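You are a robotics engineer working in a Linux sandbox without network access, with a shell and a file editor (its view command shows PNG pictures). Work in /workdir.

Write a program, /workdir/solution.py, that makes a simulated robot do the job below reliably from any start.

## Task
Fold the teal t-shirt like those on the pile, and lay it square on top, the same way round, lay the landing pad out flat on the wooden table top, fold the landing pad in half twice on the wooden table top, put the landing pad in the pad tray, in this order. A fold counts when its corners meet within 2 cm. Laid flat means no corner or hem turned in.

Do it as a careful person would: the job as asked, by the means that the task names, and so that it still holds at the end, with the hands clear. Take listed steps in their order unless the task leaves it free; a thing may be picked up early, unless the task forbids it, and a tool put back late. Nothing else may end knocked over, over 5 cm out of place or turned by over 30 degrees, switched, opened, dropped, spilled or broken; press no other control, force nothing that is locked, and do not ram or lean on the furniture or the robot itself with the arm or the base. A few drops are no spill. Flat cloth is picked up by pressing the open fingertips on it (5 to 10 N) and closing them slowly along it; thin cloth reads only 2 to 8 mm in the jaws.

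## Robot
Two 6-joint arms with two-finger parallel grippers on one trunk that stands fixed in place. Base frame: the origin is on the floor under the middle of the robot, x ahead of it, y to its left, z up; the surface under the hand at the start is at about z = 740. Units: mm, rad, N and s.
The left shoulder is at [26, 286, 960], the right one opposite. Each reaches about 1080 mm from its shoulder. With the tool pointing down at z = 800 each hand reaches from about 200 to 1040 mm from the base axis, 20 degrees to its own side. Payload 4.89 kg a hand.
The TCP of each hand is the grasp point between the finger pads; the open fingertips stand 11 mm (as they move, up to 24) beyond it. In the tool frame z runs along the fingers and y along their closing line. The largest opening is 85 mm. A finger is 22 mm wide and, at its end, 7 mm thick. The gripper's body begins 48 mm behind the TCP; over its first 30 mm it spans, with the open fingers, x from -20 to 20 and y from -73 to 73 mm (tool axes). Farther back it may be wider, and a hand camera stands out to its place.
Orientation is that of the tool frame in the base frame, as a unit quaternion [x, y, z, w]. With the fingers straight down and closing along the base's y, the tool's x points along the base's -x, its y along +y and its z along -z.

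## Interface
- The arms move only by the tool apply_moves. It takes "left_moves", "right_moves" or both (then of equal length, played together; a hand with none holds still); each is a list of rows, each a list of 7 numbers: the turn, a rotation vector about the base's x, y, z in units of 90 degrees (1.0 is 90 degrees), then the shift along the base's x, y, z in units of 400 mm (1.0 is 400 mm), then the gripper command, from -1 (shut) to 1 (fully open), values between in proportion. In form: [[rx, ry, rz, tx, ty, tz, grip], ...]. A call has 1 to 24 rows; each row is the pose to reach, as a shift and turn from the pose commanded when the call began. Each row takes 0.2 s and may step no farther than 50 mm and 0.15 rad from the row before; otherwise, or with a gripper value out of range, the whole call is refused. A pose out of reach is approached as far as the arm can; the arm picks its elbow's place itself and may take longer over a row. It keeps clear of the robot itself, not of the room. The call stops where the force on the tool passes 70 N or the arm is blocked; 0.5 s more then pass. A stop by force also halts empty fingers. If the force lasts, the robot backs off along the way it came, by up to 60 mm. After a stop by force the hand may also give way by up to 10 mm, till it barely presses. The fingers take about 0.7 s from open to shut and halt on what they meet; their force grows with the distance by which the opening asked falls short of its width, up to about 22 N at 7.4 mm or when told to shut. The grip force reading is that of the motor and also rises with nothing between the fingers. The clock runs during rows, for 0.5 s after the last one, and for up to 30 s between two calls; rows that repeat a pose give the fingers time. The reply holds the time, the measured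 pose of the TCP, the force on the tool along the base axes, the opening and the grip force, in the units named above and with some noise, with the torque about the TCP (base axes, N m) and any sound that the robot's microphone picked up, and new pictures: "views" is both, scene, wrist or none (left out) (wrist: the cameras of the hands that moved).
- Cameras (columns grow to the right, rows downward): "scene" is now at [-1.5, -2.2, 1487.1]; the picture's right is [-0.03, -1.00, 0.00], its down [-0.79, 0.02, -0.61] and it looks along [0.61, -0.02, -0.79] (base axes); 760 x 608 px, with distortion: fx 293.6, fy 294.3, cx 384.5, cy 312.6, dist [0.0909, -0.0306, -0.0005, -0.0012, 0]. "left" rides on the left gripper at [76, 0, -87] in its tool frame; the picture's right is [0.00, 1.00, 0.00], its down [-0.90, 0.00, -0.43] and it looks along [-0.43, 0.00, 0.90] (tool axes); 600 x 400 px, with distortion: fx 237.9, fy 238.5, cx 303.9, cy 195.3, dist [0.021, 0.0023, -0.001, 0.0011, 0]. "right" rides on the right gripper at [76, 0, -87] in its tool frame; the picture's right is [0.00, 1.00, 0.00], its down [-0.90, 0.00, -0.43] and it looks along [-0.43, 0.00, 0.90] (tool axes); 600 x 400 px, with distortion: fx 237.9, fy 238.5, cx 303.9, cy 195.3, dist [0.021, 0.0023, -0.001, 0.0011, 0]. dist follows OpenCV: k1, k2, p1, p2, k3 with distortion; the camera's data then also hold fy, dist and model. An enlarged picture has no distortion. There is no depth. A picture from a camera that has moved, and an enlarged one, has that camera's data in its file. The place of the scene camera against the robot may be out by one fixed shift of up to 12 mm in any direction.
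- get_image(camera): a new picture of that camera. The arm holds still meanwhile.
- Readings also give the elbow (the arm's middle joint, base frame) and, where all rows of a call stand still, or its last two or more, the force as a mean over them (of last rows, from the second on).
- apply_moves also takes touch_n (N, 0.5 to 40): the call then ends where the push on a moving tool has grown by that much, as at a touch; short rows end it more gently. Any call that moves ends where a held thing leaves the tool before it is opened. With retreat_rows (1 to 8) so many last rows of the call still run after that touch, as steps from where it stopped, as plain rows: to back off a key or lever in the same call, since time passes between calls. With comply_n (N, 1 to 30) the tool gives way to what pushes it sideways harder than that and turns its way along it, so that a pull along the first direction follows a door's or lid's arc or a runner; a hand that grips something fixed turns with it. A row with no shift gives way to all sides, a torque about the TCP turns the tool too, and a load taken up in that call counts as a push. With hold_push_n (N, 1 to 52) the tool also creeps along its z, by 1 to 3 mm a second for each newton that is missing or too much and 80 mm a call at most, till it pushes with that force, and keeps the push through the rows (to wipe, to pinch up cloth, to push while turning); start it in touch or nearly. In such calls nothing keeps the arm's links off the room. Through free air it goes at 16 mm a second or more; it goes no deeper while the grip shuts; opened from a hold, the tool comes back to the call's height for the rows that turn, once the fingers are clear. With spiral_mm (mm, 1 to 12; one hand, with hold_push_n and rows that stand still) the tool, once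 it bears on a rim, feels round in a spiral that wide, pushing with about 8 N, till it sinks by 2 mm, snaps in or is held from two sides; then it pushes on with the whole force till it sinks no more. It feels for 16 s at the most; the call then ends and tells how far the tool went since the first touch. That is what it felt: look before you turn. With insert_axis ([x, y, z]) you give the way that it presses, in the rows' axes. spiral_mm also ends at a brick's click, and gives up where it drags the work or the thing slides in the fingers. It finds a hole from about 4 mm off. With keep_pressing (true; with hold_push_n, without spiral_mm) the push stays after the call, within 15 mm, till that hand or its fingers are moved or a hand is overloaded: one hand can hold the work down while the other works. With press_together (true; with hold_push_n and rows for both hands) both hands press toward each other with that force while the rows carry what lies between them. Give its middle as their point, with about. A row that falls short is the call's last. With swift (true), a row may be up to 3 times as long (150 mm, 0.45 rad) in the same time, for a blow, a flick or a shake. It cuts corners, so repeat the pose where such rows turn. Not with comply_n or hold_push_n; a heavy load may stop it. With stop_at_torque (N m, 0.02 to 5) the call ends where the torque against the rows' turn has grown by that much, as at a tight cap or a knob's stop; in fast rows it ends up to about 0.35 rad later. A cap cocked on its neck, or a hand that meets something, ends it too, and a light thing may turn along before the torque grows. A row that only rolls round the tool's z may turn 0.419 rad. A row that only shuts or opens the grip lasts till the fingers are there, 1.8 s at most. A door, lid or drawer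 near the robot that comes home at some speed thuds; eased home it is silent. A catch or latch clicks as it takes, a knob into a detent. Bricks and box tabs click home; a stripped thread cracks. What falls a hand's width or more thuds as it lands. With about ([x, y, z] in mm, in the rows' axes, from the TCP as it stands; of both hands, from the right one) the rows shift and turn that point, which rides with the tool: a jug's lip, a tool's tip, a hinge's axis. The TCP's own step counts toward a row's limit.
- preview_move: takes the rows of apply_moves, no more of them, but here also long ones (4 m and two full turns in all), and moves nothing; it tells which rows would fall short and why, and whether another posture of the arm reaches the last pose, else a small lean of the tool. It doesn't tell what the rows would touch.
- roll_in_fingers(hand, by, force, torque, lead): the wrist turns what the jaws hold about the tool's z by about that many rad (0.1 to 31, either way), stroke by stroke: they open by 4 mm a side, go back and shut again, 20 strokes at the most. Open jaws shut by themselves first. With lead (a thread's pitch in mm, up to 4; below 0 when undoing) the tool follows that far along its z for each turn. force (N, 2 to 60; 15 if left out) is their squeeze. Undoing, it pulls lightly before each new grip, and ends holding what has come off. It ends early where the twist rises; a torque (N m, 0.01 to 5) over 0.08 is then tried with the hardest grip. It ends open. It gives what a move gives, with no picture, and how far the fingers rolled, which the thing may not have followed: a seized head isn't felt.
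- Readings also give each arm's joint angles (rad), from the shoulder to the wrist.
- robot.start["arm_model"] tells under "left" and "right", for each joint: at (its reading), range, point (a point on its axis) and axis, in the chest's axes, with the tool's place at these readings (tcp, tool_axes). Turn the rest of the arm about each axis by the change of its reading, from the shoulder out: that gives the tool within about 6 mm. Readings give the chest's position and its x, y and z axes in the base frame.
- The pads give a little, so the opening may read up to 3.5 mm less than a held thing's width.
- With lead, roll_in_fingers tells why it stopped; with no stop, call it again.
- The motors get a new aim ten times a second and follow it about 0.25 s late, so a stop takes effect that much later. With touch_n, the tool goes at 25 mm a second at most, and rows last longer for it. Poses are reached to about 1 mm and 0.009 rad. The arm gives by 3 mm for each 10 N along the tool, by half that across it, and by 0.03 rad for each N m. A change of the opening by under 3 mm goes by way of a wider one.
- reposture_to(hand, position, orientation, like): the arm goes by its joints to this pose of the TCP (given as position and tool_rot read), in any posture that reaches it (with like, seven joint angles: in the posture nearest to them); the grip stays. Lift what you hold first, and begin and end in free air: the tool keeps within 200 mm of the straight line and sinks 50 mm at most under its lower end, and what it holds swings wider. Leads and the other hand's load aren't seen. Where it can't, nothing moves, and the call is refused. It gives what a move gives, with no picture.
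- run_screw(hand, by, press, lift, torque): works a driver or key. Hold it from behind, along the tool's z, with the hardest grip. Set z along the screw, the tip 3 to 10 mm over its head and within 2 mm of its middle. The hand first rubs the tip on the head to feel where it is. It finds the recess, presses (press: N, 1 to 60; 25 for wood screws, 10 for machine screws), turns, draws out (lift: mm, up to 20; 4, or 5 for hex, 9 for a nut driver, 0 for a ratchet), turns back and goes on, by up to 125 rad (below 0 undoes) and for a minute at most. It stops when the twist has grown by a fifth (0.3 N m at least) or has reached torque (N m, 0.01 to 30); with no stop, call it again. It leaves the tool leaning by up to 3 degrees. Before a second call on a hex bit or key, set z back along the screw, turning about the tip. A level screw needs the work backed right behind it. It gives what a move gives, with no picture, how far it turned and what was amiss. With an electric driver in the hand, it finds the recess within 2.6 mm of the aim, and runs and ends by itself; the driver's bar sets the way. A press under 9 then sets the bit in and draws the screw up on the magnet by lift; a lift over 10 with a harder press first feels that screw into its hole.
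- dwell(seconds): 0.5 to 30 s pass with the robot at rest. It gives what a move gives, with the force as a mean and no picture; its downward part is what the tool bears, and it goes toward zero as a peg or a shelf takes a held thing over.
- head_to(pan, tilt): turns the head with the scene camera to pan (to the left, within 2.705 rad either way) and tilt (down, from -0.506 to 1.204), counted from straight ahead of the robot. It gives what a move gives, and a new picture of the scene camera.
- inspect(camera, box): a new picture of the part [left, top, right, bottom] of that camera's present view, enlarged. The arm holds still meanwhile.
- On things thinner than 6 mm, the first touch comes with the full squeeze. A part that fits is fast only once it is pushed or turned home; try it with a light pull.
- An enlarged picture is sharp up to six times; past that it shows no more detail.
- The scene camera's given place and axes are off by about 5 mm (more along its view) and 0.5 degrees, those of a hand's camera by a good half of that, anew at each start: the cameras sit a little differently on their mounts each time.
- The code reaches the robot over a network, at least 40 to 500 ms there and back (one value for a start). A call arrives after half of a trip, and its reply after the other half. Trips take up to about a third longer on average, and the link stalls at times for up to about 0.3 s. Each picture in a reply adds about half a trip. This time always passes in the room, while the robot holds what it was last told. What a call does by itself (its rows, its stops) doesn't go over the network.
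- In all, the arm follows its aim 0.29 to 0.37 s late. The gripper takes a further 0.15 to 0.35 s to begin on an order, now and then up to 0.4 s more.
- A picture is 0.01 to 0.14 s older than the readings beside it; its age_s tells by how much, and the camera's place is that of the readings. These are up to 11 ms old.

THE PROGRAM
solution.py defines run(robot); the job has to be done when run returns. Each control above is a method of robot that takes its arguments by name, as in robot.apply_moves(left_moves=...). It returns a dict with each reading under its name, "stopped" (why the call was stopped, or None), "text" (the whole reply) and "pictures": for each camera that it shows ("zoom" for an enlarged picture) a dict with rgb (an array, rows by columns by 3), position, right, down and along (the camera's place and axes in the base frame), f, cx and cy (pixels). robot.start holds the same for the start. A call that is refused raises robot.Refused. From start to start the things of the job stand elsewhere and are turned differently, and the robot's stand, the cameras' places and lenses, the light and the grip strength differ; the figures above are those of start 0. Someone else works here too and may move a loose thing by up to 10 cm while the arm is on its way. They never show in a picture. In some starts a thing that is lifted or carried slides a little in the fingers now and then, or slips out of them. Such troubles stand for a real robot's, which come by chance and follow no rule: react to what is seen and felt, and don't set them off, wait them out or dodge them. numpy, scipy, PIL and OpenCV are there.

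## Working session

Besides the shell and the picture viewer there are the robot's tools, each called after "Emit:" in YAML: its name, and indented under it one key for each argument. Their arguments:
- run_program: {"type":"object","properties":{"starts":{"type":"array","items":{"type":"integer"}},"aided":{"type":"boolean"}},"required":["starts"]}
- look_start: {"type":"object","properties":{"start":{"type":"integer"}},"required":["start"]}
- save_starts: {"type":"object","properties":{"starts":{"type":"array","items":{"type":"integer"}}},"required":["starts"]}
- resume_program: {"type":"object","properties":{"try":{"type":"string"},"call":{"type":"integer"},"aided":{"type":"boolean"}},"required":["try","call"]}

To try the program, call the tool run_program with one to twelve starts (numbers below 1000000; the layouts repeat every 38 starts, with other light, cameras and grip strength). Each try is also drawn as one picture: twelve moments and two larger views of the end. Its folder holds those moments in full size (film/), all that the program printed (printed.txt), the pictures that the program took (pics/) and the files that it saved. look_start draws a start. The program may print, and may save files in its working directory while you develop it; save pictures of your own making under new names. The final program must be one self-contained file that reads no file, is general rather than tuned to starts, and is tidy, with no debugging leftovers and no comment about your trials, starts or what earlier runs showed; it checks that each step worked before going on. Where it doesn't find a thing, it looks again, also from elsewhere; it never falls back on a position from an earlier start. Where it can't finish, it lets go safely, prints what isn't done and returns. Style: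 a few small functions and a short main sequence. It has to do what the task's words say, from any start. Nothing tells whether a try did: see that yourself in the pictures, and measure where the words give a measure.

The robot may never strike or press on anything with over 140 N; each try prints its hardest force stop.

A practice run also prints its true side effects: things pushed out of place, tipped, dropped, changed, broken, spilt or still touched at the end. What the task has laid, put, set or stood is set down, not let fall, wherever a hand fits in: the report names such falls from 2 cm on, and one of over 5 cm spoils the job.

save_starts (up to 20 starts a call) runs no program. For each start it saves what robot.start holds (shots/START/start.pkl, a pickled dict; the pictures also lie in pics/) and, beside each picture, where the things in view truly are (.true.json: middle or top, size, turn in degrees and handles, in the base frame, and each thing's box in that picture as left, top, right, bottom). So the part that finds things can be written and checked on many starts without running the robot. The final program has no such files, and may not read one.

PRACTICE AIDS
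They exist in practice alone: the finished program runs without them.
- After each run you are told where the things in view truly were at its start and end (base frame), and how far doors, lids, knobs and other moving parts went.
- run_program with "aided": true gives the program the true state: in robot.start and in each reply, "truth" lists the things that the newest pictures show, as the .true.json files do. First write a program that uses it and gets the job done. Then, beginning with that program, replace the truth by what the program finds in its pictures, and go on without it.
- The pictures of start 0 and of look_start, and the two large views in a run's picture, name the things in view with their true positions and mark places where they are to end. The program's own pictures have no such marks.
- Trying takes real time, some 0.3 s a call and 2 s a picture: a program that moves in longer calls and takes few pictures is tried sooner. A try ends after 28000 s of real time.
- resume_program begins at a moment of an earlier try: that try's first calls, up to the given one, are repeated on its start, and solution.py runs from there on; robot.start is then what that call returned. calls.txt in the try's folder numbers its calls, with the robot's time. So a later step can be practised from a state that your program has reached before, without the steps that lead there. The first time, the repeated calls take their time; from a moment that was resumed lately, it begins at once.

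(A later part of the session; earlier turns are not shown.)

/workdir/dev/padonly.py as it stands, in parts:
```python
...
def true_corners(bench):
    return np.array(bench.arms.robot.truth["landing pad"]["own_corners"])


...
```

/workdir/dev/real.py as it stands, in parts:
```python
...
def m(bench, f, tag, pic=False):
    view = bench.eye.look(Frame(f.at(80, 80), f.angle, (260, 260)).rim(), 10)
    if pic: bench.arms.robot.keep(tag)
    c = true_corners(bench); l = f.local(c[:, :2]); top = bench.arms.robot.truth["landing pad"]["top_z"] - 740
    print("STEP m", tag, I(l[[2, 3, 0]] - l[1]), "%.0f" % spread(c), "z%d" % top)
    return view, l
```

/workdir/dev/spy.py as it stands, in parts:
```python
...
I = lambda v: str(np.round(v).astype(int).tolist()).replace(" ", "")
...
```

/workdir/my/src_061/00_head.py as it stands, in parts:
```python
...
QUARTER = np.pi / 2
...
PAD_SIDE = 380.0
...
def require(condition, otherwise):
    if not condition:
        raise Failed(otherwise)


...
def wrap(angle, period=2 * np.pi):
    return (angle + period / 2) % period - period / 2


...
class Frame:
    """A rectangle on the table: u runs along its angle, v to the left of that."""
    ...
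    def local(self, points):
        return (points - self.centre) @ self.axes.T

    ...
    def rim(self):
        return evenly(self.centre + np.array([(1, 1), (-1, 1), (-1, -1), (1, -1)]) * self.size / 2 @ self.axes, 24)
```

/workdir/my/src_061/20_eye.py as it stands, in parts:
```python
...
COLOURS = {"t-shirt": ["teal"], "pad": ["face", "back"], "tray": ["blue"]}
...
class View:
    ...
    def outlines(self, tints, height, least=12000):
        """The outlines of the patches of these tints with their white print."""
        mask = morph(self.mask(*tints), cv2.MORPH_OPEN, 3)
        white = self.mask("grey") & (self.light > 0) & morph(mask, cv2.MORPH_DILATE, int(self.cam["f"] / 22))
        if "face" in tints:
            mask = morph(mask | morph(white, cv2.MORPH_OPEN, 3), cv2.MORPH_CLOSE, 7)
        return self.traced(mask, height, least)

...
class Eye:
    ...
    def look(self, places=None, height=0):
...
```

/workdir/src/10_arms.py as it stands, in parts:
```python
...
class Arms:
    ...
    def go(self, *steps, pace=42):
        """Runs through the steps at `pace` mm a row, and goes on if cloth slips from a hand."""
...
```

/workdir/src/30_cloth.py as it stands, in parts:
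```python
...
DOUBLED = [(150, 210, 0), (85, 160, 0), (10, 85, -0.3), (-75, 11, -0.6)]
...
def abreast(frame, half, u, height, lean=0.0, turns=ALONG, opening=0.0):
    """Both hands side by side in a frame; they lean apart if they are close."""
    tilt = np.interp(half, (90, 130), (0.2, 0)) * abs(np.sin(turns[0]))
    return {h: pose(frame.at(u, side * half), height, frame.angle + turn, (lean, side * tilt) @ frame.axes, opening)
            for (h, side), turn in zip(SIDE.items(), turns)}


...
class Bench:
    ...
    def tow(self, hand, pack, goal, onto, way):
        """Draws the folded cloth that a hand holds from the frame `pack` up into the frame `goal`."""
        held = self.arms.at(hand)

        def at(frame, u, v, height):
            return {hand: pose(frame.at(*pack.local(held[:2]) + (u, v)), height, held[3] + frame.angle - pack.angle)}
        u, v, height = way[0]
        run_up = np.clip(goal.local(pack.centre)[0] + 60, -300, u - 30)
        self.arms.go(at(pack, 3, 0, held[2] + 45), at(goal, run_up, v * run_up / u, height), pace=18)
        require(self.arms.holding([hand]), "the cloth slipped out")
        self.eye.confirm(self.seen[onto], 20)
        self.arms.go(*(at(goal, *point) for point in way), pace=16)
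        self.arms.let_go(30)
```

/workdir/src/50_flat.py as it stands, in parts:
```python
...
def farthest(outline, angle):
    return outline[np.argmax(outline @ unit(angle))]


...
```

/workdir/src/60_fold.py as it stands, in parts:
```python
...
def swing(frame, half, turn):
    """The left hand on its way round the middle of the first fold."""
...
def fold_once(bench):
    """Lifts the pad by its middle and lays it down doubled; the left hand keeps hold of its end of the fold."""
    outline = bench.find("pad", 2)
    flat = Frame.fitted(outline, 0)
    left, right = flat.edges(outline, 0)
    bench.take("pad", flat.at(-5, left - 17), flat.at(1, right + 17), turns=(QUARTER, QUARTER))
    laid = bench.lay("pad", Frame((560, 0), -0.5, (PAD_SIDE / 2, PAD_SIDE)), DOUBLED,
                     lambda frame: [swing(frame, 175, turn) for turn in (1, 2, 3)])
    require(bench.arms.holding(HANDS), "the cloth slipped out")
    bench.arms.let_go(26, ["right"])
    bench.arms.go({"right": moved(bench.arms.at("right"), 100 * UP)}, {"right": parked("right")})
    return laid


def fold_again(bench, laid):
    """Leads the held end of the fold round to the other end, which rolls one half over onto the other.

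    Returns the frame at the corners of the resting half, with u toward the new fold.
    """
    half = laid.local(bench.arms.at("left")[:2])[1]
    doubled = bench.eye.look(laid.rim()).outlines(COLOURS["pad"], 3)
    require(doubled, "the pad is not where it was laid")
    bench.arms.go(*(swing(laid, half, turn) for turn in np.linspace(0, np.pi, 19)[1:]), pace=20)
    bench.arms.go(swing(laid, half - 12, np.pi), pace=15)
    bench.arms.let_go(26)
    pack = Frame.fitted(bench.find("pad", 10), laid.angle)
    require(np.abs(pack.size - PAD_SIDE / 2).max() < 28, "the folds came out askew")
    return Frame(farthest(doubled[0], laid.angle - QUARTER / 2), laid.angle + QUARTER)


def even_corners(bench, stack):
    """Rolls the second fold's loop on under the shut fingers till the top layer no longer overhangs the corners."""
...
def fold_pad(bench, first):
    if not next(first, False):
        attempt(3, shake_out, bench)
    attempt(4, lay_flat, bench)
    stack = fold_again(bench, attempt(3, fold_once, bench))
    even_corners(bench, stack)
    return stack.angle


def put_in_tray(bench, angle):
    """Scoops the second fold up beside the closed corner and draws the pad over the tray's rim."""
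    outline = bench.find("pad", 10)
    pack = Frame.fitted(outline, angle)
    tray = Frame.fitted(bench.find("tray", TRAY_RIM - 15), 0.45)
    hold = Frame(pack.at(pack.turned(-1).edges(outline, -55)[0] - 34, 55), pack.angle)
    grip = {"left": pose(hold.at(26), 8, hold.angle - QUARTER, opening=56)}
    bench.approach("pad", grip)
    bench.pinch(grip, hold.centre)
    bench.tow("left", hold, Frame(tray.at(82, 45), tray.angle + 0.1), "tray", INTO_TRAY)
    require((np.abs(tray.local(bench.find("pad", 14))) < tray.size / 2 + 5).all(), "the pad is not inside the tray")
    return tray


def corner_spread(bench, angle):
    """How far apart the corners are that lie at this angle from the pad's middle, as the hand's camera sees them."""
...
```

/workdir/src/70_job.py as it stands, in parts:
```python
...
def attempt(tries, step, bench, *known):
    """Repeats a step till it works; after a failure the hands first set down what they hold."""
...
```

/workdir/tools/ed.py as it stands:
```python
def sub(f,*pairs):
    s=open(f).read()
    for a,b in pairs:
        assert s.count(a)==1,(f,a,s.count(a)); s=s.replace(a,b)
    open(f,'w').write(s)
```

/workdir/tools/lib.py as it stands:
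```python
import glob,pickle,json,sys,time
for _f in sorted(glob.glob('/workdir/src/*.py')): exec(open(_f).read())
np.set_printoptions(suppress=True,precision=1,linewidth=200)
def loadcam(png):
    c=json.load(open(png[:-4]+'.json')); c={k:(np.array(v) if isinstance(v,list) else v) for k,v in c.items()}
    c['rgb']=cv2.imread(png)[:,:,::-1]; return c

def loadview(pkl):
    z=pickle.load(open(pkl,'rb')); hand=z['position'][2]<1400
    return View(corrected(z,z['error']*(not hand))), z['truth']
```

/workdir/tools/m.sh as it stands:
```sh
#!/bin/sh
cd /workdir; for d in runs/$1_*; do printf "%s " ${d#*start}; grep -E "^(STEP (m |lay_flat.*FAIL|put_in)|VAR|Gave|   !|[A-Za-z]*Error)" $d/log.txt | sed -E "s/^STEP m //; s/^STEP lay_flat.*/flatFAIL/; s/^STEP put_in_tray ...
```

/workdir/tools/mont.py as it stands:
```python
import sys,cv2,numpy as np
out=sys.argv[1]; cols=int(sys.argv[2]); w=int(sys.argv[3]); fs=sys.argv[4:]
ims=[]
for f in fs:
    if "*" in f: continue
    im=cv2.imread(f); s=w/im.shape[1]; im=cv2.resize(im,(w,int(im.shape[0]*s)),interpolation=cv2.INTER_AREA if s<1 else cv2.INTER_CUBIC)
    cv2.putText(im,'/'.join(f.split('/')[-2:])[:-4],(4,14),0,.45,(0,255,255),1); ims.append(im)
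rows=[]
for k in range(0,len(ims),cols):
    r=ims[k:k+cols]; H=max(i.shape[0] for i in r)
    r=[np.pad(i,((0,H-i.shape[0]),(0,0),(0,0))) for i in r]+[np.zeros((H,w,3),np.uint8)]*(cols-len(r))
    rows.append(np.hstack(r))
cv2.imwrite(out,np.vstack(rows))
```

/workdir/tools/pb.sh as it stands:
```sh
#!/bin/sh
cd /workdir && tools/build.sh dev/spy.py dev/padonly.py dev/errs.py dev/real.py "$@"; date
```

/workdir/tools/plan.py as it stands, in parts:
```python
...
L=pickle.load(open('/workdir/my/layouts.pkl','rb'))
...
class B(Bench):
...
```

```bash
cd /workdir; cat dev/x.py | head -60; cat > tools/plan2.py <<'E'
exec(open('/workdir/tools/plan.py').read().split('for k,th in L.items')[0])
for k,th in L.items():
    b=B(); T=np.array(th['wooden table top']['top'][:2]); t=th['pad tray']
    tray=Frame(t.get('top',t.get('centre'))[:2],wrap(np.radians(t['yaw']),QUARTER),(290,290)); pile=Frame(T+(-160,-405),0,(204,175))
    b.table=Frame(T,0,(730,1580)).rim(); b.seen={'tray':tray.rim(),'pile':Frame(pile.centre,0,(229,189)).rim()}
    print(k,'T',T.astype(int),'tray',tray.centre.astype(int),(tray.centre-T).astype(int),'%.2f'%tray.angle)
def ok(f):
    return all(map(feasible,[abreast(f,175,*p,(QUARTER,QUARTER)) for p in DOUBLED]+[swing(f,175,t) for t in (.5,1,2,3.1)]))
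for a in (-.5,-.9,-1.2,-1.5,-1.8,-2.1):
    print('angle',a,' y from 300 to -400')
    for x in range(750,349,-50): print(x,''.join('#' if ok(Frame((x,y),a)) else '.' for y in range(300,-401,-50)))
E
python3 tools/plan2.py > my/o.txt; head -38 my/o.txt; tail -60 my/o.txt | pr -6 -t -w 150
```

```text
STARTS = [83, 78, 79, 80, 116, 117, 118, 140, 89, 84, 85, 114]
VAR = STARTS.index(K); BUDGET = 260
SEQ = [[(180, 0), (180, -7), (180, -14)], [(182, 0), (182, -8), (182, -16)], [(181, 7), (181, -4), (181, -13)], [(184, 0), (181, -5), (180, -12)]][VAR % 4]
TREAD = (150, 22, 13)

def trial(bench):
    print("VAR", SEQ)
    attempt(3, lay_flat, bench)
    laid = fold_once(bench)
    half = laid.local(bench.arms.at("left")[:2])[1]
    stack = Frame(farthest(bench.eye.look(laid.rim()).outlines(COLOURS["pad"], 3)[0], laid.angle - QUARTER / 2), laid.angle + QUARTER)
    bench.arms.go(*(swing(laid, half, turn) for turn in np.linspace(0, np.pi, 19)[1:]), pace=20)
    for deg, out in SEQ:
        bench.arms.go(swing(laid, half + out, np.radians(deg)), pace=15)
        view, l = m(bench, stack, "r")
    bench.arms.let_go(26); bench.arms.park()
    view, l = m(bench, stack, "free", True)
    if l[0, 0] - l[1, 0] < -18:
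        even_corners(bench, stack); m(bench, stack, "t")
    tray = put_in_tray(bench, stack.angle)
    print("STEP m turn%.1f" % (tray.angle - stack.angle))
0 T [ 705 -300] tray [910 336] [205 636] 0.16
1 T [ 555 -250] tray [665 365] [110 615] 0.02
2 T [ 605 -150] tray [803 288] [198 438] 0.30
3 T [ 705 -150] tray [868 253] [163 403] 0.02
4 T [ 705 -300] tray [895 173] [190 473] 0.45
5 T [ 655 -250] tray [736 277] [ 81 527] -0.10
6 T [ 655 -100] tray [810 490] [155 590] 0.44
7 T [ 655 -200] tray [787 396] [132 596] 0.10
8 T [ 605 -250] tray [732 375] [127 625] -0.31
9 T [ 655 -200] tray [830 377] [175 577] -0.10
10 T [ 705 -100] tray [856 327] [151 427] -0.02
11 T [ 705 -250] tray [853 333] [148 583] -0.35
12 T [ 755 -200] tray [894 444] [139 644] -0.09
13 T [ 755 -150] tray [918 357] [163 507] -0.28
14 T [ 655 -100] tray [738 490] [ 83 590] -0.09
15 T [ 605 -200] tray [763 272] [158 472] 0.68
16 T [ 705 -200] tray [870 402] [165 602] 0.23
17 T [ 705 -250] tray [859 388] [154 638] 0.09
18 T [ 655 -200] tray [842 227] [187 427] -0.17
19 T [ 655 -200] tray [800 388] [145 588] -0.30
20 T [ 755 -150] tray [948 284] [193 434] 0.31
21 T [ 605 -150] tray [746 440] [141 590] -0.26
22 T [ 755 -250] tray [905 350] [150 600] 0.59
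23 T [ 605 -250] tray [708 386] [103 636] 0.14
24 T [ 655 -200] tray [886 439] [231 639] -0.02
25 T [ 655 -150] tray [780 345] [125 495] -0.65
26 T [ 755 -150] tray [966 351] [211 501] -0.10
27 T [ 655 -150] tray [645 509] [-10 659] 0.05
28 T [ 705 -200] tray [810 267] [105 467] -0.35
29 T [ 605 -200] tray [712 305] [107 505] -0.16
30 T [ 655 -300] tray [841 175] [186 475] 0.54
31 T [ 655 -200] tray [832 359] [177 559] -0.75
32 T [ 755 -150] tray [838 427] [ 83 577] 0.03
33 T [ 705 -100] tray [916 462] [211 562] 0.28
34 T [ 705 -150] tray [806 406] [101 556] 0.07
35 T [ 705 -150] tray [827 379] [122 529] 0.09
36 T [ 755 -250] tray [877 304] [122 554] -0.12
37 T [ 755 -300] tray [934 226] [179 526] 0.09
angle -0.5  y from 300 t angle -0.9  y from 300 t angle -1.2  y from 300 t angle -1.5  y from 300 t angle -1.8	y from 300 t angle -2.1	 y from 300 t
750 ########.......	 750 #####..........	  750 .###...........	   750 ...............	    750 ...............	     750 ...............
700 ##########.....	 700 #######........	  700 .#####.........	   700 .....#.........	    700 ...............	     700 ...............
650 ###########....	 650 #########......	  650 .#######.......	   650 .....###.......	    650 ...............	     650 ...............
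600 ##########.....	 600 ..########.....	  600 ...######......	   600 .....####......	    600 ...............	     600 ...............
550 ..#######......	 550 ...########....	  550 .....#####.....	   550 .....#####.....	    550 ........##.....	     550 ...............
500 ...#####.......	 500 ....######.....	  500 ......#####....	   500 ......###......	    500 ........#......	     500 ...............
450 ......##.......	 450 .....####......	  450 ......##.......	   450 ...............	    450 .......#.......	     450 ...............
400 ...............	 400 .....###.......	  400 ...............	   400 ...............	    400 ...............	     400 ...............
350 ...............	 350 ...............	  350 ...............	   350 ...............	    350 ...............	     350 ...............
```

```bash
cd /workdir; cp -r src old/src065; python3 - <<'E'
exec(open('tools/ed.py').read())
sub('src/60_fold.py',
('Frame((560, 0), -0.5, (PAD_SIDE / 2','Frame((570, -90), -1.15, (PAD_SIDE / 2'),
('''    bench.arms.go(*(swing(laid, half, turn) for turn in np.linspace(0, np.pi, 19)[1:]), pace=20)
    bench.arms.go(swing(laid, half - 12, np.pi), pace=15)
''','''    stack = Frame(farthest(doubled[0], laid.angle - QUARTER / 2), laid.angle + QUARTER)
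    turn = np.pi - 0.05
    bench.arms.go(*(swing(laid, half, part * turn) for part in np.linspace(0, 1, 19)[1:]), pace=20)
    for _ in range(3):
        seen = bench.eye.look(Frame(stack.centre, 0, (160, 160)).rim()).outlines(COLOURS["pad"], 3, 2000)
        require(seen, "the pad is not where it was laid")
        short = OVER + stack.local(farthest(seen[0], stack.angle - 1.5 * QUARTER))[0]
        LOG(bench, stack, "%.0f:%s" % (np.degrees(turn), I(stack.local(farthest(seen[0], stack.angle - 1.5 * QUARTER)))))
        if short < 3:
            break
        turn += min(short, 10) / half
        bench.arms.go(swing(laid, half, turn), pace=15)
    if PUSH: bench.arms.go(swing(laid, half - PUSH, turn), pace=15)
'''),
('    return Frame(farthest(doubled[0], laid.angle - QUARTER / 2), laid.angle + QUARTER)\n','    return stack\n'),
('TRAY_RIM - 15), 0.45)','TRAY_RIM - 15), 0.3)'))
sub('src/30_cloth.py',('+ 60, -300, u - 30)','+ 150, -260, u - 30)'))
E
cat > dev/x.py <<'E'

STARTS = [83, 78, 77, 80, 91, 104, 118, 140, 89, 84, 98, 81]
VAR = STARTS.index(K); BUDGET = 420
OVER = 21; PUSH = (0, 6)[VAR % 2]

def LOG(bench, f, tag):
    c = true_corners(bench); l = f.local(c[:, :2])
    print("STEP m", tag, "c1" + I(l[1]), I(l[[2, 3, 0]] - l[1]))

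def trial(bench):
    print("VAR", PUSH)
    attempt(3, lay_flat, bench)
    stack = fold_again(bench, attempt(2, fold_once, bench))
    m(bench, stack, "free")
    try: even_corners(bench, stack)
    except Failed as e: print("VAR", e)
    m(bench, stack, "t")
    tray = put_in_tray(bench, stack.angle)
    corner_spread(bench, tray.angle + 2.5 * QUARTER)
E
tools/pb.sh dev/x.py
```

```text
1134 solution.py
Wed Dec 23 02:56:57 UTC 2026
```

Emit:
run_program:
  starts: [83,78,77,80,91,104,118,140,89,84,98,81]
  aided: true

```text
start 83: the program ran to its end; ended at 228 s after 111 calls; force stops 0; side effects: none; picture: runs/066_start83/film.png
truly, at the start (base frame, mm): teal t-shirt middle [556.0, -200.0, 742.0], its own corners (two of the hem, then the upper outer ends) [[325.0, -33.0, 742.0], [325.0, -366.0, 742.0], [671.0, -452.0, 743.0], [671.0, 52.0, 743.0]], the middle of its top edge [759.0, -200.0, 742.0], 100% lying open; landing pad middle [432.0, 218.0, 739.0], its own corners [[259.0, 431.0, 727.0], [267.0, 52.0, 686.0], [598.0, 13.0, 749.0], [631.0, 393.0, 741.0]], 99% lying open; wooden table top top [655.0, -200.0, 740.0], turned -90.0 degrees; pad tray top [787.0, 396.0, 744.0], turned 6.0 degrees; pad tray middle [787.0, 396.0, 757.0], turned 6.0 degrees
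truly, at the end (base frame, mm): teal t-shirt middle [507.0, -811.0, 767.0], its own corners (two of the hem, then the upper outer ends) [[419.0, -826.0, 742.0], [415.0, -889.0, 742.0], [483.0, -909.0, 741.0], [478.0, -772.0, 741.0]], the middle of its top edge [556.0, -848.0, 742.0], 23% lying open; landing pad middle [804.0, 406.0, 749.0], its own corners [[704.0, 317.0, 750.0], [718.0, 323.0, 745.0], [702.0, 331.0, 746.0], [719.0, 320.0, 748.0]], 26% lying open; wooden table top top [655.0, -200.0, 740.0], turned -90.0 degrees; pad tray top [788.0, 396.0, 744.0], turned 6.0 degrees; folded teal t-shirt middle [495.0, -605.0, 771.0], turned -89.0 degrees; folded teal t-shirt middle [505.0, -601.0, 750.0], turned -91.0 degrees; pad tray middle [788.0, 396.0, 757.0], turned 6.0 degrees

start 78: the program ran to its end; ended at 238 s after 105 calls; force stops 0; side effects: none; picture: runs/066_start78/film.png
truly, at the start (base frame, mm): teal t-shirt middle [506.0, -150.0, 742.0], its own corners (two of the hem, then the upper outer ends) [[275.0, 17.0, 742.0], [275.0, -317.0, 742.0], [621.0, -402.0, 743.0], [621.0, 102.0, 743.0]], the middle of its top edge [709.0, -150.0, 742.0], 100% lying open; landing pad middle [399.0, 246.0, 740.0], its own corners [[210.0, 445.0, 731.0], [207.0, 63.0, 728.0], [581.0, 54.0, 747.0], [586.0, 435.0, 741.0]], 100% lying open; wooden table top top [605.0, -150.0, 740.0], turned -90.0 degrees; pad tray top [803.0, 288.0, 744.0], turned -163.0 degrees; pad tray middle [803.0, 288.0, 757.0], turned -163.0 degrees; folded teal t-shirt middle [445.0, -555.0, 771.0], turned -89.0 degrees; folded teal t-shirt middle [455.0, -551.0, 750.0], turned -91.0 degrees
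truly, at the end (base frame, mm): teal t-shirt middle [439.0, -778.0, 776.0], its own corners (two of the hem, then the upper outer ends) [[384.0, -777.0, 742.0], [358.0, -842.0, 742.0], [446.0, -869.0, 741.0], [433.0, -749.0, 741.0]], the middle of its top edge [468.0, -721.0, 741.0], 20% lying open; landing pad middle [808.0, 290.0, 749.0], its own corners [[733.0, 191.0, 750.0], [749.0, 178.0, 745.0], [732.0, 180.0, 745.0], [737.0, 196.0, 748.0]], 27% lying open; wooden table top top [605.0, -150.0, 740.0], turned -90.0 degrees; pad tray top [803.0, 288.0, 744.0], turned -163.0 degrees; folded teal t-shirt middle [445.0, -555.0, 771.0], turned -89.0 degrees; folded teal t-shirt middle [455.0, -551.0, 750.0], turned -91.0 degrees

start 77: the program ran to its end; ended at 356 s after 165 calls; force stops 1, the hardest at 70 N; side effects: none; picture: runs/066_start77/film.png
truly, at the start (base frame, mm): teal t-shirt middle [456.0, -250.0, 742.0], its own corners (two of the hem, then the upper outer ends) [[225.0, -83.0, 742.0], [225.0, -416.0, 742.0], [571.0, -502.0, 743.0], [571.0, 2.0, 743.0]], the middle of its top edge [659.0, -250.0, 742.0], 100% lying open; landing pad middle [353.0, 119.0, 755.0], its own corners [[246.0, 233.0, 754.0], [243.0, 23.0, 741.0], [459.0, 27.0, 741.0], [457.0, 218.0, 741.0]], 35% lying open; wooden table top top [555.0, -250.0, 740.0], turned -90.0 degrees; pad tray top [665.0, 365.0, 744.0], turned -89.0 degrees; pad tray middle [665.0, 365.0, 757.0], turned -89.0 degrees
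truly, at the end (base frame, mm): teal t-shirt middle [401.0, -875.0, 776.0], its own corners (two of the hem, then the upper outer ends) [[312.0, -868.0, 742.0], [331.0, -941.0, 742.0], [394.0, -944.0, 741.0], [396.0, -818.0, 741.0]], the middle of its top edge [427.0, -939.0, 753.0], 17% lying open; landing pad middle [664.0, 378.0, 751.0], its own corners [[553.0, 316.0, 751.0], [569.0, 295.0, 745.0], [556.0, 308.0, 745.0], [567.0, 314.0, 748.0]], 26% lying open; wooden table top top [555.0, -250.0, 740.0], turned -90.0 degrees; pad tray top [665.0, 365.0, 744.0], turned -89.0 degrees; folded teal t-shirt middle [395.0, -655.0, 771.0], turned -89.0 degrees; folded teal t-shirt middle [405.0, -651.0, 750.0], turned -91.0 degrees; pad tray middle [665.0, 365.0, 757.0], turned -89.0 degrees

start 80: the program ran to its end; ended at 211 s after 106 calls; force stops 0; side effects: none; picture: runs/066_start80/film.png
truly, at the start (base frame, mm): teal t-shirt middle [606.0, -300.0, 742.0], its own corners (two of the hem, then the upper outer ends) [[375.0, -133.0, 742.0], [375.0, -466.0, 742.0], [721.0, -552.0, 743.0], [721.0, -47.0, 742.0]], the middle of its top edge [809.0, -300.0, 742.0], 100% lying open; landing pad middle [531.0, 105.0, 741.0], its own corners [[324.0, 289.0, 741.0], [350.0, -92.0, 741.0], [727.0, -72.0, 746.0], [702.0, 308.0, 741.0]], 100% lying open; wooden table top top [705.0, -300.0, 740.0], turned -90.0 degrees; pad tray top [895.0, 173.0, 744.0], turned -64.0 degrees; pad tray middle [895.0, 173.0, 757.0], turned -64.0 degrees; folded teal t-shirt middle [545.0, -704.0, 771.0], turned -89.0 degrees; folded teal t-shirt middle [555.0, -700.0, 750.0], turned -91.0 degrees
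truly, at the end (base frame, mm): teal t-shirt middle [544.0, -917.0, 775.0], its own corners (two of the hem, then the upper outer ends) [[459.0, -899.0, 742.0], [493.0, -997.0, 742.0], [534.0, -983.0, 741.0], [546.0, -867.0, 741.0]], the middle of its top edge [575.0, -988.0, 747.0], 19% lying open; landing pad middle [909.0, 179.0, 750.0], its own corners [[848.0, 63.0, 750.0], [857.0, 66.0, 745.0], [849.0, 68.0, 745.0], [852.0, 71.0, 747.0]], 25% lying open; wooden table top top [705.0, -300.0, 740.0], turned -90.0 degrees; pad tray top [895.0, 173.0, 744.0], turned -64.0 degrees; folded teal t-shirt middle [545.0, -704.0, 771.0], turned -89.0 degrees; folded teal t-shirt middle [555.0, -700.0, 750.0], turned -91.0 degrees

start 91: the program ran to its end; ended at 350 s after 153 calls; force stops 1, the hardest at 70 N; side effects: none; picture: runs/066_start91/film.png
truly, at the start (base frame, mm): teal t-shirt middle [506.0, -200.0, 742.0], its own corners (two of the hem, then the upper outer ends) [[275.0, -33.0, 742.0], [275.0, -366.0, 742.0], [621.0, -452.0, 743.0], [621.0, 52.0, 743.0]], the middle of its top edge [709.0, -200.0, 742.0], 100% lying open; landing pad middle [403.0, 169.0, 755.0], its own corners [[296.0, 283.0, 754.0], [293.0, 73.0, 741.0], [509.0, 77.0, 741.0], [507.0, 268.0, 741.0]], 35% lying open; wooden table top top [605.0, -200.0, 740.0], turned -90.0 degrees; pad tray top [763.0, 272.0, 744.0], turned -51.0 degrees; pad tray middle [763.0, 272.0, 757.0], turned -51.0 degrees
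truly, at the end (base frame, mm): teal t-shirt middle [452.0, -819.0, 777.0], its own corners (two of the hem, then the upper outer ends) [[387.0, -813.0, 742.0], [376.0, -845.0, 742.0], [453.0, -909.0, 741.0], [420.0, -793.0, 741.0]], the middle of its top edge [541.0, -855.0, 745.0], 18% lying open; landing pad middle [777.0, 281.0, 749.0], its own corners [[755.0, 148.0, 752.0], [755.0, 183.0, 746.0], [736.0, 166.0, 745.0], [766.0, 161.0, 747.0]], 27% lying open; wooden table top top [605.0, -200.0, 740.0], turned -90.0 degrees; pad tray top [763.0, 272.0, 744.0], turned -51.0 degrees; folded teal t-shirt middle [445.0, -605.0, 771.0], turned -89.0 degrees; folded teal t-shirt middle [455.0, -601.0, 750.0], turned -91.0 degrees

start 104: the program ran to its end; ended at 361 s after 179 calls; force stops 0; side effects: none; picture: runs/066_start104/film.png
truly, at the start (base frame, mm): teal t-shirt middle [606.0, -200.0, 742.0], its own corners (two of the hem, then the upper outer ends) [[375.0, -33.0, 742.0], [375.0, -366.0, 742.0], [721.0, -452.0, 743.0], [721.0, 52.0, 743.0]], the middle of its top edge [809.0, -200.0, 742.0], 100% lying open; landing pad middle [503.0, 169.0, 755.0], its own corners [[396.0, 283.0, 754.0], [393.0, 73.0, 741.0], [609.0, 77.0, 741.0], [607.0, 268.0, 741.0]], 35% lying open; wooden table top top [705.0, -200.0, 740.0], turned -90.0 degrees; pad tray top [810.0, 267.0, 744.0], turned -20.0 degrees; pad tray middle [810.0, 267.0, 757.0], turned -20.0 degrees
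truly, at the end (base frame, mm): teal t-shirt middle [548.0, -792.0, 771.0], its own corners (two of the hem, then the upper outer ends) [[506.0, -771.0, 742.0], [470.0, -830.0, 742.0], [560.0, -836.0, 741.0], [539.0, -705.0, 741.0]], the middle of its top edge [611.0, -706.0, 752.0], 20% lying open; landing pad middle [817.0, 258.0, 748.0], its own corners [[704.0, 202.0, 750.0], [705.0, 199.0, 745.0], [692.0, 218.0, 745.0], [713.0, 203.0, 748.0]], 28% lying open; wooden table top top [705.0, -200.0, 740.0], turned -90.0 degrees; pad tray top [810.0, 267.0, 744.0], turned -20.0 degrees; folded teal t-shirt middle [545.0, -605.0, 771.0], turned -89.0 degrees; folded teal t-shirt middle [555.0, -601.0, 750.0], turned -91.0 degrees

start 118: the program ran to its end; ended at 194 s after 103 calls; force stops 0; side effects: none; picture: runs/066_start118/film.png
truly, at the start (base frame, mm): teal t-shirt middle [606.0, -300.0, 742.0], its own corners (two of the hem, then the upper outer ends) [[375.0, -133.0, 742.0], [375.0, -467.0, 742.0], [721.0, -552.0, 743.0], [721.0, -48.0, 742.0]], the middle of its top edge [809.0, -300.0, 742.0], 100% lying open; landing pad middle [531.0, 105.0, 741.0], its own corners [[324.0, 289.0, 741.0], [350.0, -92.0, 741.0], [727.0, -73.0, 746.0], [702.0, 308.0, 741.0]], 100% lying open; wooden table top top [705.0, -300.0, 740.0], turned -90.0 degrees; pad tray top [895.0, 173.0, 744.0], turned -64.0 degrees; pad tray middle [895.0, 173.0, 757.0], turned -64.0 degrees
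truly, at the end (base frame, mm): teal t-shirt middle [551.0, -946.0, 777.0], its own corners (two of the hem, then the upper outer ends) [[484.0, -934.0, 741.0], [431.0, -987.0, 742.0], [566.0, -1045.0, 741.0], [534.0, -911.0, 741.0]], the middle of its top edge [559.0, -900.0, 752.0], 20% lying open; landing pad middle [910.0, 178.0, 748.0], its own corners [[855.0, 58.0, 750.0], [853.0, 63.0, 745.0], [850.0, 69.0, 746.0], [850.0, 71.0, 748.0]], 27% lying open; wooden table top top [705.0, -300.0, 740.0], turned -90.0 degrees; pad tray top [895.0, 173.0, 744.0], turned -64.0 degrees; folded teal t-shirt middle [545.0, -705.0, 771.0], turned -89.0 degrees; folded teal t-shirt middle [555.0, -701.0, 750.0], turned -91.0 degrees

start 140: the program ran to its end; ended at 195 s after 106 calls; force stops 0; side effects: none; picture: runs/066_start140/film.png
truly, at the start (base frame, mm): teal t-shirt middle [656.0, -150.0, 742.0], its own corners (two of the hem, then the upper outer ends) [[425.0, 17.0, 742.0], [425.0, -316.0, 742.0], [771.0, -402.0, 743.0], [771.0, 102.0, 743.0]], the middle of its top edge [859.0, -150.0, 742.0], 100% lying open; landing pad middle [526.0, 272.0, 737.0], its own corners [[388.0, 513.0, 741.0], [364.0, 145.0, 656.0], [652.0, 39.0, 741.0], [752.0, 408.0, 741.0]], 98% lying open; wooden table top top [755.0, -150.0, 740.0], turned -90.0 degrees; pad tray top [966.0, 351.0, 744.0], turned 84.0 degrees; pad tray middle [966.0, 351.0, 757.0], turned 84.0 degrees
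truly, at the end (base frame, mm): teal t-shirt middle [593.0, -782.0, 775.0], its own corners (two of the hem, then the upper outer ends) [[539.0, -775.0, 742.0], [498.0, -845.0, 742.0], [584.0, -856.0, 741.0], [577.0, -733.0, 741.0]], the middle of its top edge [637.0, -712.0, 742.0], 20% lying open; landing pad middle [982.0, 339.0, 748.0], its own corners [[890.0, 251.0, 750.0], [897.0, 250.0, 745.0], [881.0, 256.0, 745.0], [892.0, 258.0, 748.0]], 27% lying open; wooden table top top [755.0, -150.0, 740.0], turned -90.0 degrees; pad tray top [966.0, 351.0, 744.0], turned 84.0 degrees; folded teal t-shirt middle [595.0, -555.0, 771.0], turned -89.0 degrees; folded teal t-shirt middle [605.0, -551.0, 750.0], turned -91.0 degrees

start 89: the program ran to its end; ended at 204 s after 105 calls; force stops 0; side effects: none; picture: runs/066_start89/film.png
truly, at the start (base frame, mm): teal t-shirt middle [656.0, -150.0, 742.0], its own corners (two of the hem, then the upper outer ends) [[425.0, 17.0, 742.0], [425.0, -316.0, 742.0], [771.0, -402.0, 743.0], [771.0, 102.0, 743.0]], the middle of its top edge [859.0, -150.0, 742.0], 100% lying open; landing pad middle [537.0, 264.0, 739.0], its own corners [[363.0, 434.0, 687.0], [367.0, 57.0, 738.0], [742.0, 98.0, 748.0], [695.0, 477.0, 741.0]], 100% lying open; wooden table top top [755.0, -150.0, 740.0], turned -90.0 degrees; pad tray top [918.0, 357.0, 744.0], turned -106.0 degrees; folded teal t-shirt middle [595.0, -555.0, 771.0], turned -89.0 degrees; folded teal t-shirt middle [605.0, -551.0, 750.0], turned -91.0 degrees
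truly, at the end (base frame, mm): teal t-shirt middle [600.0, -778.0, 778.0], its own corners (two of the hem, then the upper outer ends) [[537.0, -772.0, 741.0], [508.0, -848.0, 742.0], [602.0, -864.0, 741.0], [584.0, -737.0, 741.0]], the middle of its top edge [618.0, -725.0, 745.0], 19% lying open; landing pad middle [921.0, 353.0, 748.0], its own corners [[807.0, 300.0, 751.0], [813.0, 286.0, 745.0], [800.0, 297.0, 746.0], [815.0, 301.0, 748.0]], 28% lying open; wooden table top top [755.0, -150.0, 740.0], turned -90.0 degrees; pad tray top [918.0, 357.0, 744.0], turned -105.0 degrees; folded teal t-shirt middle [595.0, -555.0, 771.0], turned -89.0 degrees; folded teal t-shirt middle [605.0, -551.0, 750.0], turned -91.0 degrees

start 84: the program ran to its end; ended at 252 s after 123 calls; force stops 0; side effects: none; picture: runs/066_start84/film.png
truly, at the start (base frame, mm): teal t-shirt middle [506.0, -250.0, 742.0], its own corners (two of the hem, then the upper outer ends) [[275.0, -83.0, 742.0], [275.0, -416.0, 742.0], [621.0, -502.0, 743.0], [621.0, 2.0, 743.0]], the middle of its top edge [709.0, -250.0, 742.0], 100% lying open; landing pad middle [379.0, 159.0, 738.0], its own corners [[212.0, 336.0, 685.0], [209.0, -44.0, 726.0], [580.0, -13.0, 748.0], [543.0, 367.0, 741.0]], 98% lying open; wooden table top top [605.0, -250.0, 740.0], turned -90.0 degrees; pad tray top [732.0, 375.0, 744.0], turned -18.0 degrees; pad tray middle [732.0, 375.0, 757.0], turned -18.0 degrees
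truly, at the end (base frame, mm): teal t-shirt middle [446.0, -881.0, 776.0], its own corners (two of the hem, then the upper outer ends) [[405.0, -838.0, 741.0], [366.0, -863.0, 741.0], [460.0, -985.0, 741.0], [418.0, -836.0, 741.0]], the middle of its top edge [533.0, -879.0, 741.0], 18% lying open; landing pad middle [743.0, 366.0, 749.0], its own corners [[629.0, 313.0, 751.0], [634.0, 298.0, 745.0], [621.0, 310.0, 746.0], [635.0, 318.0, 748.0]], 27% lying open; wooden table top top [605.0, -250.0, 740.0], turned -90.0 degrees; pad tray top [732.0, 375.0, 744.0], turned -18.0 degrees; folded teal t-shirt middle [445.0, -655.0, 771.0], turned -89.0 degrees; folded teal t-shirt middle [455.0, -651.0, 750.0], turned -91.0 degrees; pad tray middle [732.0, 375.0, 757.0], turned -18.0 degrees

start 98: the program ran to its end; ended at 210 s after 113 calls; force stops 0; side effects: none; picture: runs/066_start98/film.png
truly, at the start (base frame, mm): teal t-shirt middle [656.0, -250.0, 742.0], its own corners (two of the hem, then the upper outer ends) [[425.0, -83.0, 742.0], [425.0, -416.0, 742.0], [771.0, -502.0, 743.0], [771.0, 3.0, 743.0]], the middle of its top edge [859.0, -250.0, 742.0], 100% lying open; landing pad middle [545.0, 165.0, 739.0], its own corners [[396.0, 399.0, 741.0], [366.0, 26.0, 683.0], [683.0, -58.0, 753.0], [764.0, 313.0, 741.0]], 100% lying open; wooden table top top [755.0, -250.0, 740.0], turned -90.0 degrees; pad tray top [905.0, 350.0, 744.0], turned 34.0 degrees; pad tray middle [905.0, 350.0, 757.0], turned 34.0 degrees; folded teal t-shirt middle [595.0, -654.0, 771.0], turned -89.0 degrees; folded teal t-shirt middle [605.0, -650.0, 750.0], turned -91.0 degrees
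truly, at the end (base frame, mm): teal t-shirt middle [597.0, -886.0, 778.0], its own corners (two of the hem, then the upper outer ends) [[533.0, -853.0, 742.0], [509.0, -937.0, 742.0], [599.0, -967.0, 741.0], [580.0, -829.0, 741.0]], the middle of its top edge [643.0, -843.0, 741.0], 19% lying open; landing pad middle [924.0, 351.0, 750.0], its own corners [[895.0, 224.0, 750.0], [901.0, 224.0, 745.0], [901.0, 227.0, 747.0], [898.0, 233.0, 748.0]], 26% lying open; wooden table top top [755.0, -250.0, 740.0], turned -90.0 degrees; pad tray top [905.0, 350.0, 744.0], turned 34.0 degrees; folded teal t-shirt middle [595.0, -654.0, 771.0], turned -89.0 degrees; folded teal t-shirt middle [605.0, -650.0, 750.0], turned -91.0 degrees

start 81: the program ran to its end; ended at 386 s after 183 calls; force stops 0; side effects: none; picture: runs/066_start81/film.png
truly, at the start (base frame, mm): teal t-shirt middle [556.0, -250.0, 742.0], its own corners (two of the hem, then the upper outer ends) [[325.0, -83.0, 742.0], [325.0, -416.0, 742.0], [671.0, -502.0, 743.0], [671.0, 3.0, 743.0]], the middle of its top edge [759.0, -250.0, 742.0], 100% lying open; landing pad middle [453.0, 119.0, 755.0], its own corners [[346.0, 233.0, 754.0], [343.0, 23.0, 741.0], [559.0, 27.0, 741.0], [557.0, 219.0, 741.0]], 35% lying open; wooden table top top [655.0, -250.0, 740.0], turned -90.0 degrees; pad tray top [736.0, 277.0, 744.0], turned 85.0 degrees; pad tray middle [736.0, 277.0, 757.0], turned 85.0 degrees; folded teal t-shirt middle [495.0, -654.0, 771.0], turned -89.0 degrees; folded teal t-shirt middle [505.0, -650.0, 750.0], turned -91.0 degrees
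truly, at the end (base frame, mm): teal t-shirt middle [500.0, -853.0, 765.0], its own corners (two of the hem, then the upper outer ends) [[434.0, -881.0, 742.0], [418.0, -933.0, 742.0], [501.0, -958.0, 741.0], [474.0, -832.0, 741.0]], the middle of its top edge [618.0, -882.0, 747.0], 25% lying open; landing pad middle [753.0, 273.0, 749.0], its own corners [[657.0, 194.0, 748.0], [664.0, 182.0, 745.0], [653.0, 196.0, 746.0], [655.0, 200.0, 748.0]], 26% lying open; wooden table top top [655.0, -250.0, 740.0], turned -90.0 degrees; pad tray top [736.0, 277.0, 744.0], turned 85.0 degrees; folded teal t-shirt middle [495.0, -654.0, 771.0], turned -89.0 degrees; folded teal t-shirt middle [505.0, -650.0, 750.0], turned -91.0 degrees
```

```bash
cd /workdir; tools/m.sh 066; python3 tools/tow.py 066; python3 tools/mont.py my/m2.png 4 400 runs/066_start*/*_put_in_tray.png;  python3 tools/mont.py my/m3.png 4 400 runs/066_start*/*_even_corners.png
```

```text
104 6;177:[-10,-15] c1[11,-9] (-19,14 3,-6 -20,-8);180:[-21,-4] c1[11,-9] (-19,14 -7,2 -31,2);free (-18,13 -7,2 -31,3) 32 z44;t (-17,13 8,-2 -10,-5) 29 z37;TRAY (-19,14 6,6 -2,2) max 26 ok;
118 0;177:[-13,-10] c1[10,-4] (-13,3 -1,-9 -23,-9);180:[-21,-2] c1[10,-4] (-13,3 -9,-1 -31,0);free (-13,3 -9,-1 -30,-1) 30 z31;t (-13,3 -9,-1 -10,-16) 20 z29;TRAY (0,7 1,9 0,-5) max 14 ok;
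140 6;177:[-11,-14] c1[12,-4] (-15,4 0,-11 -22,-12);180:[-16,-6] c1[12,-4] (-15,4 -4,-5 -27,-4);182:[-21,1] c1[12,-4] (-15,4 -9,2 -32,4);free (-14,4 -10,3 -32,6) 33 z40;t (-14,4 -5,2 -20,-3) 20 z35;TRAY (-16,4 -6,7 -7,0) max 17 ok;
77 0;   ! call 68 stopped in row 7 (right hand):the force on the tool passed its limit at 70 N (the readings are from after the stop); the commanded pose i;177:[-17,-16] c1[13,-8] (-18,10 -3,-11 -29,-11);178:[-23,-12] c1[13,-8] (-18,10 -9,-7 -35,-6);free (-18,10 -9,-7 -35,-6) 35 z40;t (-20,8 -7,-9 -27,-13) 30 z37;TRAY (-13,13 -1,19 -15,21) max 27 ok;
78 6;177:[0,-9] c1[13,-4] (-13,3 7,-6 -13,-6);180:[-11,2] c1[13,-4] (-13,3 -3,3 -23,6);184:[-20,14] c1[13,-4] (-14,4 -12,13 -32,17);free (-14,4 -13,16 -32,19) 37 z42;t (-14,3 -10,14 -25,15) 29 z39;TRAY (-16,7 -6,21 -11,17) max 22 ok;
80 6;177:[-6,-9] c1[12,0] (-15,0 2,-12 -18,-11);180:[-16,1] c1[12,0] (-15,0 -7,-3 -28,-1);182:[-19,4] c1[12,0] (-15,0 -11,0 -31,3);free (-15,0 -10,2 -31,5) 31 z38;t (-15,0 -10,2 -20,-4) 20 z36;TRAY (-6,5 -2,7 -9,1) max 11 ok;
81 6;177:[-4,-9] c1[9,-6] (-16,10 2,-8 -10,-6);180:[-13,0] c1[8,-6] (-15,10 -6,-1 -20,4);183:[-21,8] c1[8,-6] (-15,10 -12,7 -27,12);free (-15,10 -13,8 -28,14) 31 z42;t (-16,9 -12,8 -13,3) 18 z36;TRAY (-12,13 -11,17 -8,11) max 20 ok;
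83 0;177:[-8,-11] c1[12,0] (-17,4 5,-12 -19,-13);180:[-20,0] c1[12,0] (-17,4 -5,-3 -31,-3);free (-17,4 -5,-3 -31,-3) 31 z42;t (-17,4 1,-5 -15,-10) 20 z37;TRAY (-15,10 1,-3 -15,-4) max 20 ok;
84 6;177:[-9,-10] c1[16,-4] (-16,3 0,-7 -23,-8);180:[-16,-1] c1[16,-4] (-17,3 -6,1 -30,0);182:[-21,6] c1[16,-4] (-17,3 -11,6 -36,7);free (-16,3 -12,8 -35,10) 36 z44;t (-17,3 -9,9 -20,0) 20 z39;TRAY (-16,7 -5,19 -9,13) max 20 ok;
89 0;177:[-5,-12] c1[12,-5] (-12,3 7,-7 -17,-8);180:[-15,-2] c1[12,-5] (-12,3 -3,1 -26,2);183:[-21,6] c1[12,-5] (-12,3 -8,7 -32,10);free (-12,3 -8,7 -31,9) 32 z42;t (-12,3 -6,6 -20,2) 20 z37;TRAY (-15,7 -2,15 -9,12) max 17 ok;
91 0;   ! call 68 stopped in row 7 (right hand):the force on the tool passed its limit at 70 N (the readings are from after the stop); the commanded pose i;177:[-17,-18] c1[25,12] (-31,-9 -18,-29 -42,-32);178:[-20,-13] c1[25,12] (-31,-9 -20,-26 -45,-27);free (-31,-9 -20,-26 -45,-27) 52 z44;t (-31,-9 -7,-30 -24,-34) 42 z38;TRAY (-25,-1 -5,-24 -22,-27) max 36 ok;
98 0;177:[-7,-12] c1[14,-3] (-17,2 2,-11 -20,-13);180:[-15,-3] c1[14,-3] (-17,2 -7,-3 -29,-3);182:[-19,3] c1[14,-3] (-17,2 -11,3 -33,3);free (-17,2 -11,3 -33,4) 34 z39;t (-17,2 -11,3 -21,-5) 22 z35;TRAY (2,2 3,9 -5,3) max 10 ok;
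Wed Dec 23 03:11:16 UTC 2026
066 104 -0.8 (-17,13 8,-2 -10,-5) o3.8(-17,13 8,-2 -10,-5)z1 o3.3(-20,7 5,7 -11,-1)z1 o3.3(-21,8 5,6 -12,0)z1 o3.3(-19,14 6,6 -3,3)z5 o0.0(-19,14 6,6 -3,3)z5 END -19,14 6,6 -3,3
066 118 0.0 (-13,3 -9,-1 -10,-16) o6.0(-13,3 -9,-1 -10,-15)z1 o4.0(-13,4 -9,1 -12,-12)z1 o4.0(0,8 1,9 -1,-3)z5 o0.2(0,8 1,9 -1,-3)z5 END 0,8 1,9 -1,-3
066 140 -0.5 (-14,4 -5,2 -20,-3) o3.6(-15,3 -6,2 -21,-3)z1 o3.3(-15,-2 -6,2 -20,-5)z1 o3.3(-15,-1 -6,3 -20,-4)z1 o3.3(-17,6 -5,9 -7,1)z5 o0.0(-17,6 -5,9 -7,1)z5 END -17,6 -5,9 -7,1
066 77 -0.4 (-20,8 -7,-9 -27,-13) o4.3(-20,8 -8,-2 -28,-5)z1 o3.2(-21,6 -15,15 -35,15)z1 o3.2(-20,7 -14,16 -34,16)z1 o3.8(-12,13 0,19 -14,22)z5 o0.0(-12,13 0,19 -14,22)z5 END -12,13 0,19 -14,22
066 78 -0.1 (-14,3 -10,14 -25,15) o3.6(-15,2 -11,14 -28,14)z1 o3.6(-15,0 -13,12 -29,12)z1 o3.6(-16,7 -6,21 -13,20)z5 o0.0(-16,7 -6,21 -13,20)z5 END -16,7 -6,21 -13,20
066 80 0.0 (-15,0 -10,2 -20,-4) o4.1(-16,1 -11,3 -19,-4)z1 o3.7(-16,4 -10,5 -21,1)z1 o3.7(-6,5 -2,8 -9,2)z5 o0.0(-6,5 -2,8 -9,2)z5 END -6,5 -2,8 -9,2
066 81 -0.5 (-16,9 -12,8 -13,3) o3.4(-16,8 -13,7 -13,3)z1 o3.4(-18,8 -14,12 -14,8)z1 o3.4(-12,13 -11,17 -9,12)z5 o0.2(-12,13 -11,17 -9,12)z5 END -12,13 -11,17 -9,12
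066 83 -0.3 (-17,4 1,-5 -15,-10) o6.8(-17,3 1,-6 -16,-11)z1 o4.0(-18,1 3,-4 -15,-11)z1 o4.0(-17,1 2,-5 -14,-11)z1 o4.0(-15,10 1,-3 -15,-4)z5 o0.1(-15,10 1,-3 -15,-4)z5 END -15,10 1,-3 -15,-4
066 84 -0.7 (-17,3 -9,9 -20,0) o3.4(-18,2 -10,8 -21,0)z1 o3.0(-17,-8 -16,5 -22,-6)z1 o3.0(-21,-1 -17,13 -27,4)z1 o3.0(-16,7 -6,20 -10,14)z5 o0.1(-16,7 -6,20 -10,14)z5 END -16,7 -6,20 -10,14
066 89 -0.7 (-12,3 -6,6 -20,2) o7.3(-12,3 -6,6 -20,2)z1 o3.1(-13,-3 -11,5 -23,-3)z1 o3.1(-13,0 -9,10 -23,5)z1 o3.1(-15,7 -1,15 -10,13)z5 o0.0(-15,7 -1,15 -10,13)z5 END -15,7 -1,15 -10,13
066 91 0.3 (-31,-9 -7,-30 -24,-34) o3.9(-31,-9 -7,-30 -24,-34)z2 o3.9(-33,-3 -13,-27 -33,-28)z2 o3.9(-24,-1 -5,-24 -23,-27)z6 o0.0(-24,-1 -5,-24 -23,-27)z6 END -24,-1 -5,-24 -23,-27
066 98 0.2 (-17,2 -11,3 -21,-5) o3.3(-16,1 -11,2 -20,-4)z1 o3.1(-16,1 -12,6 -21,-1)z1 o3.1(2,2 3,10 -4,4)z5 o0.0(2,2 3,10 -4,4)z5 END 2,2 3,10 -4,4
```

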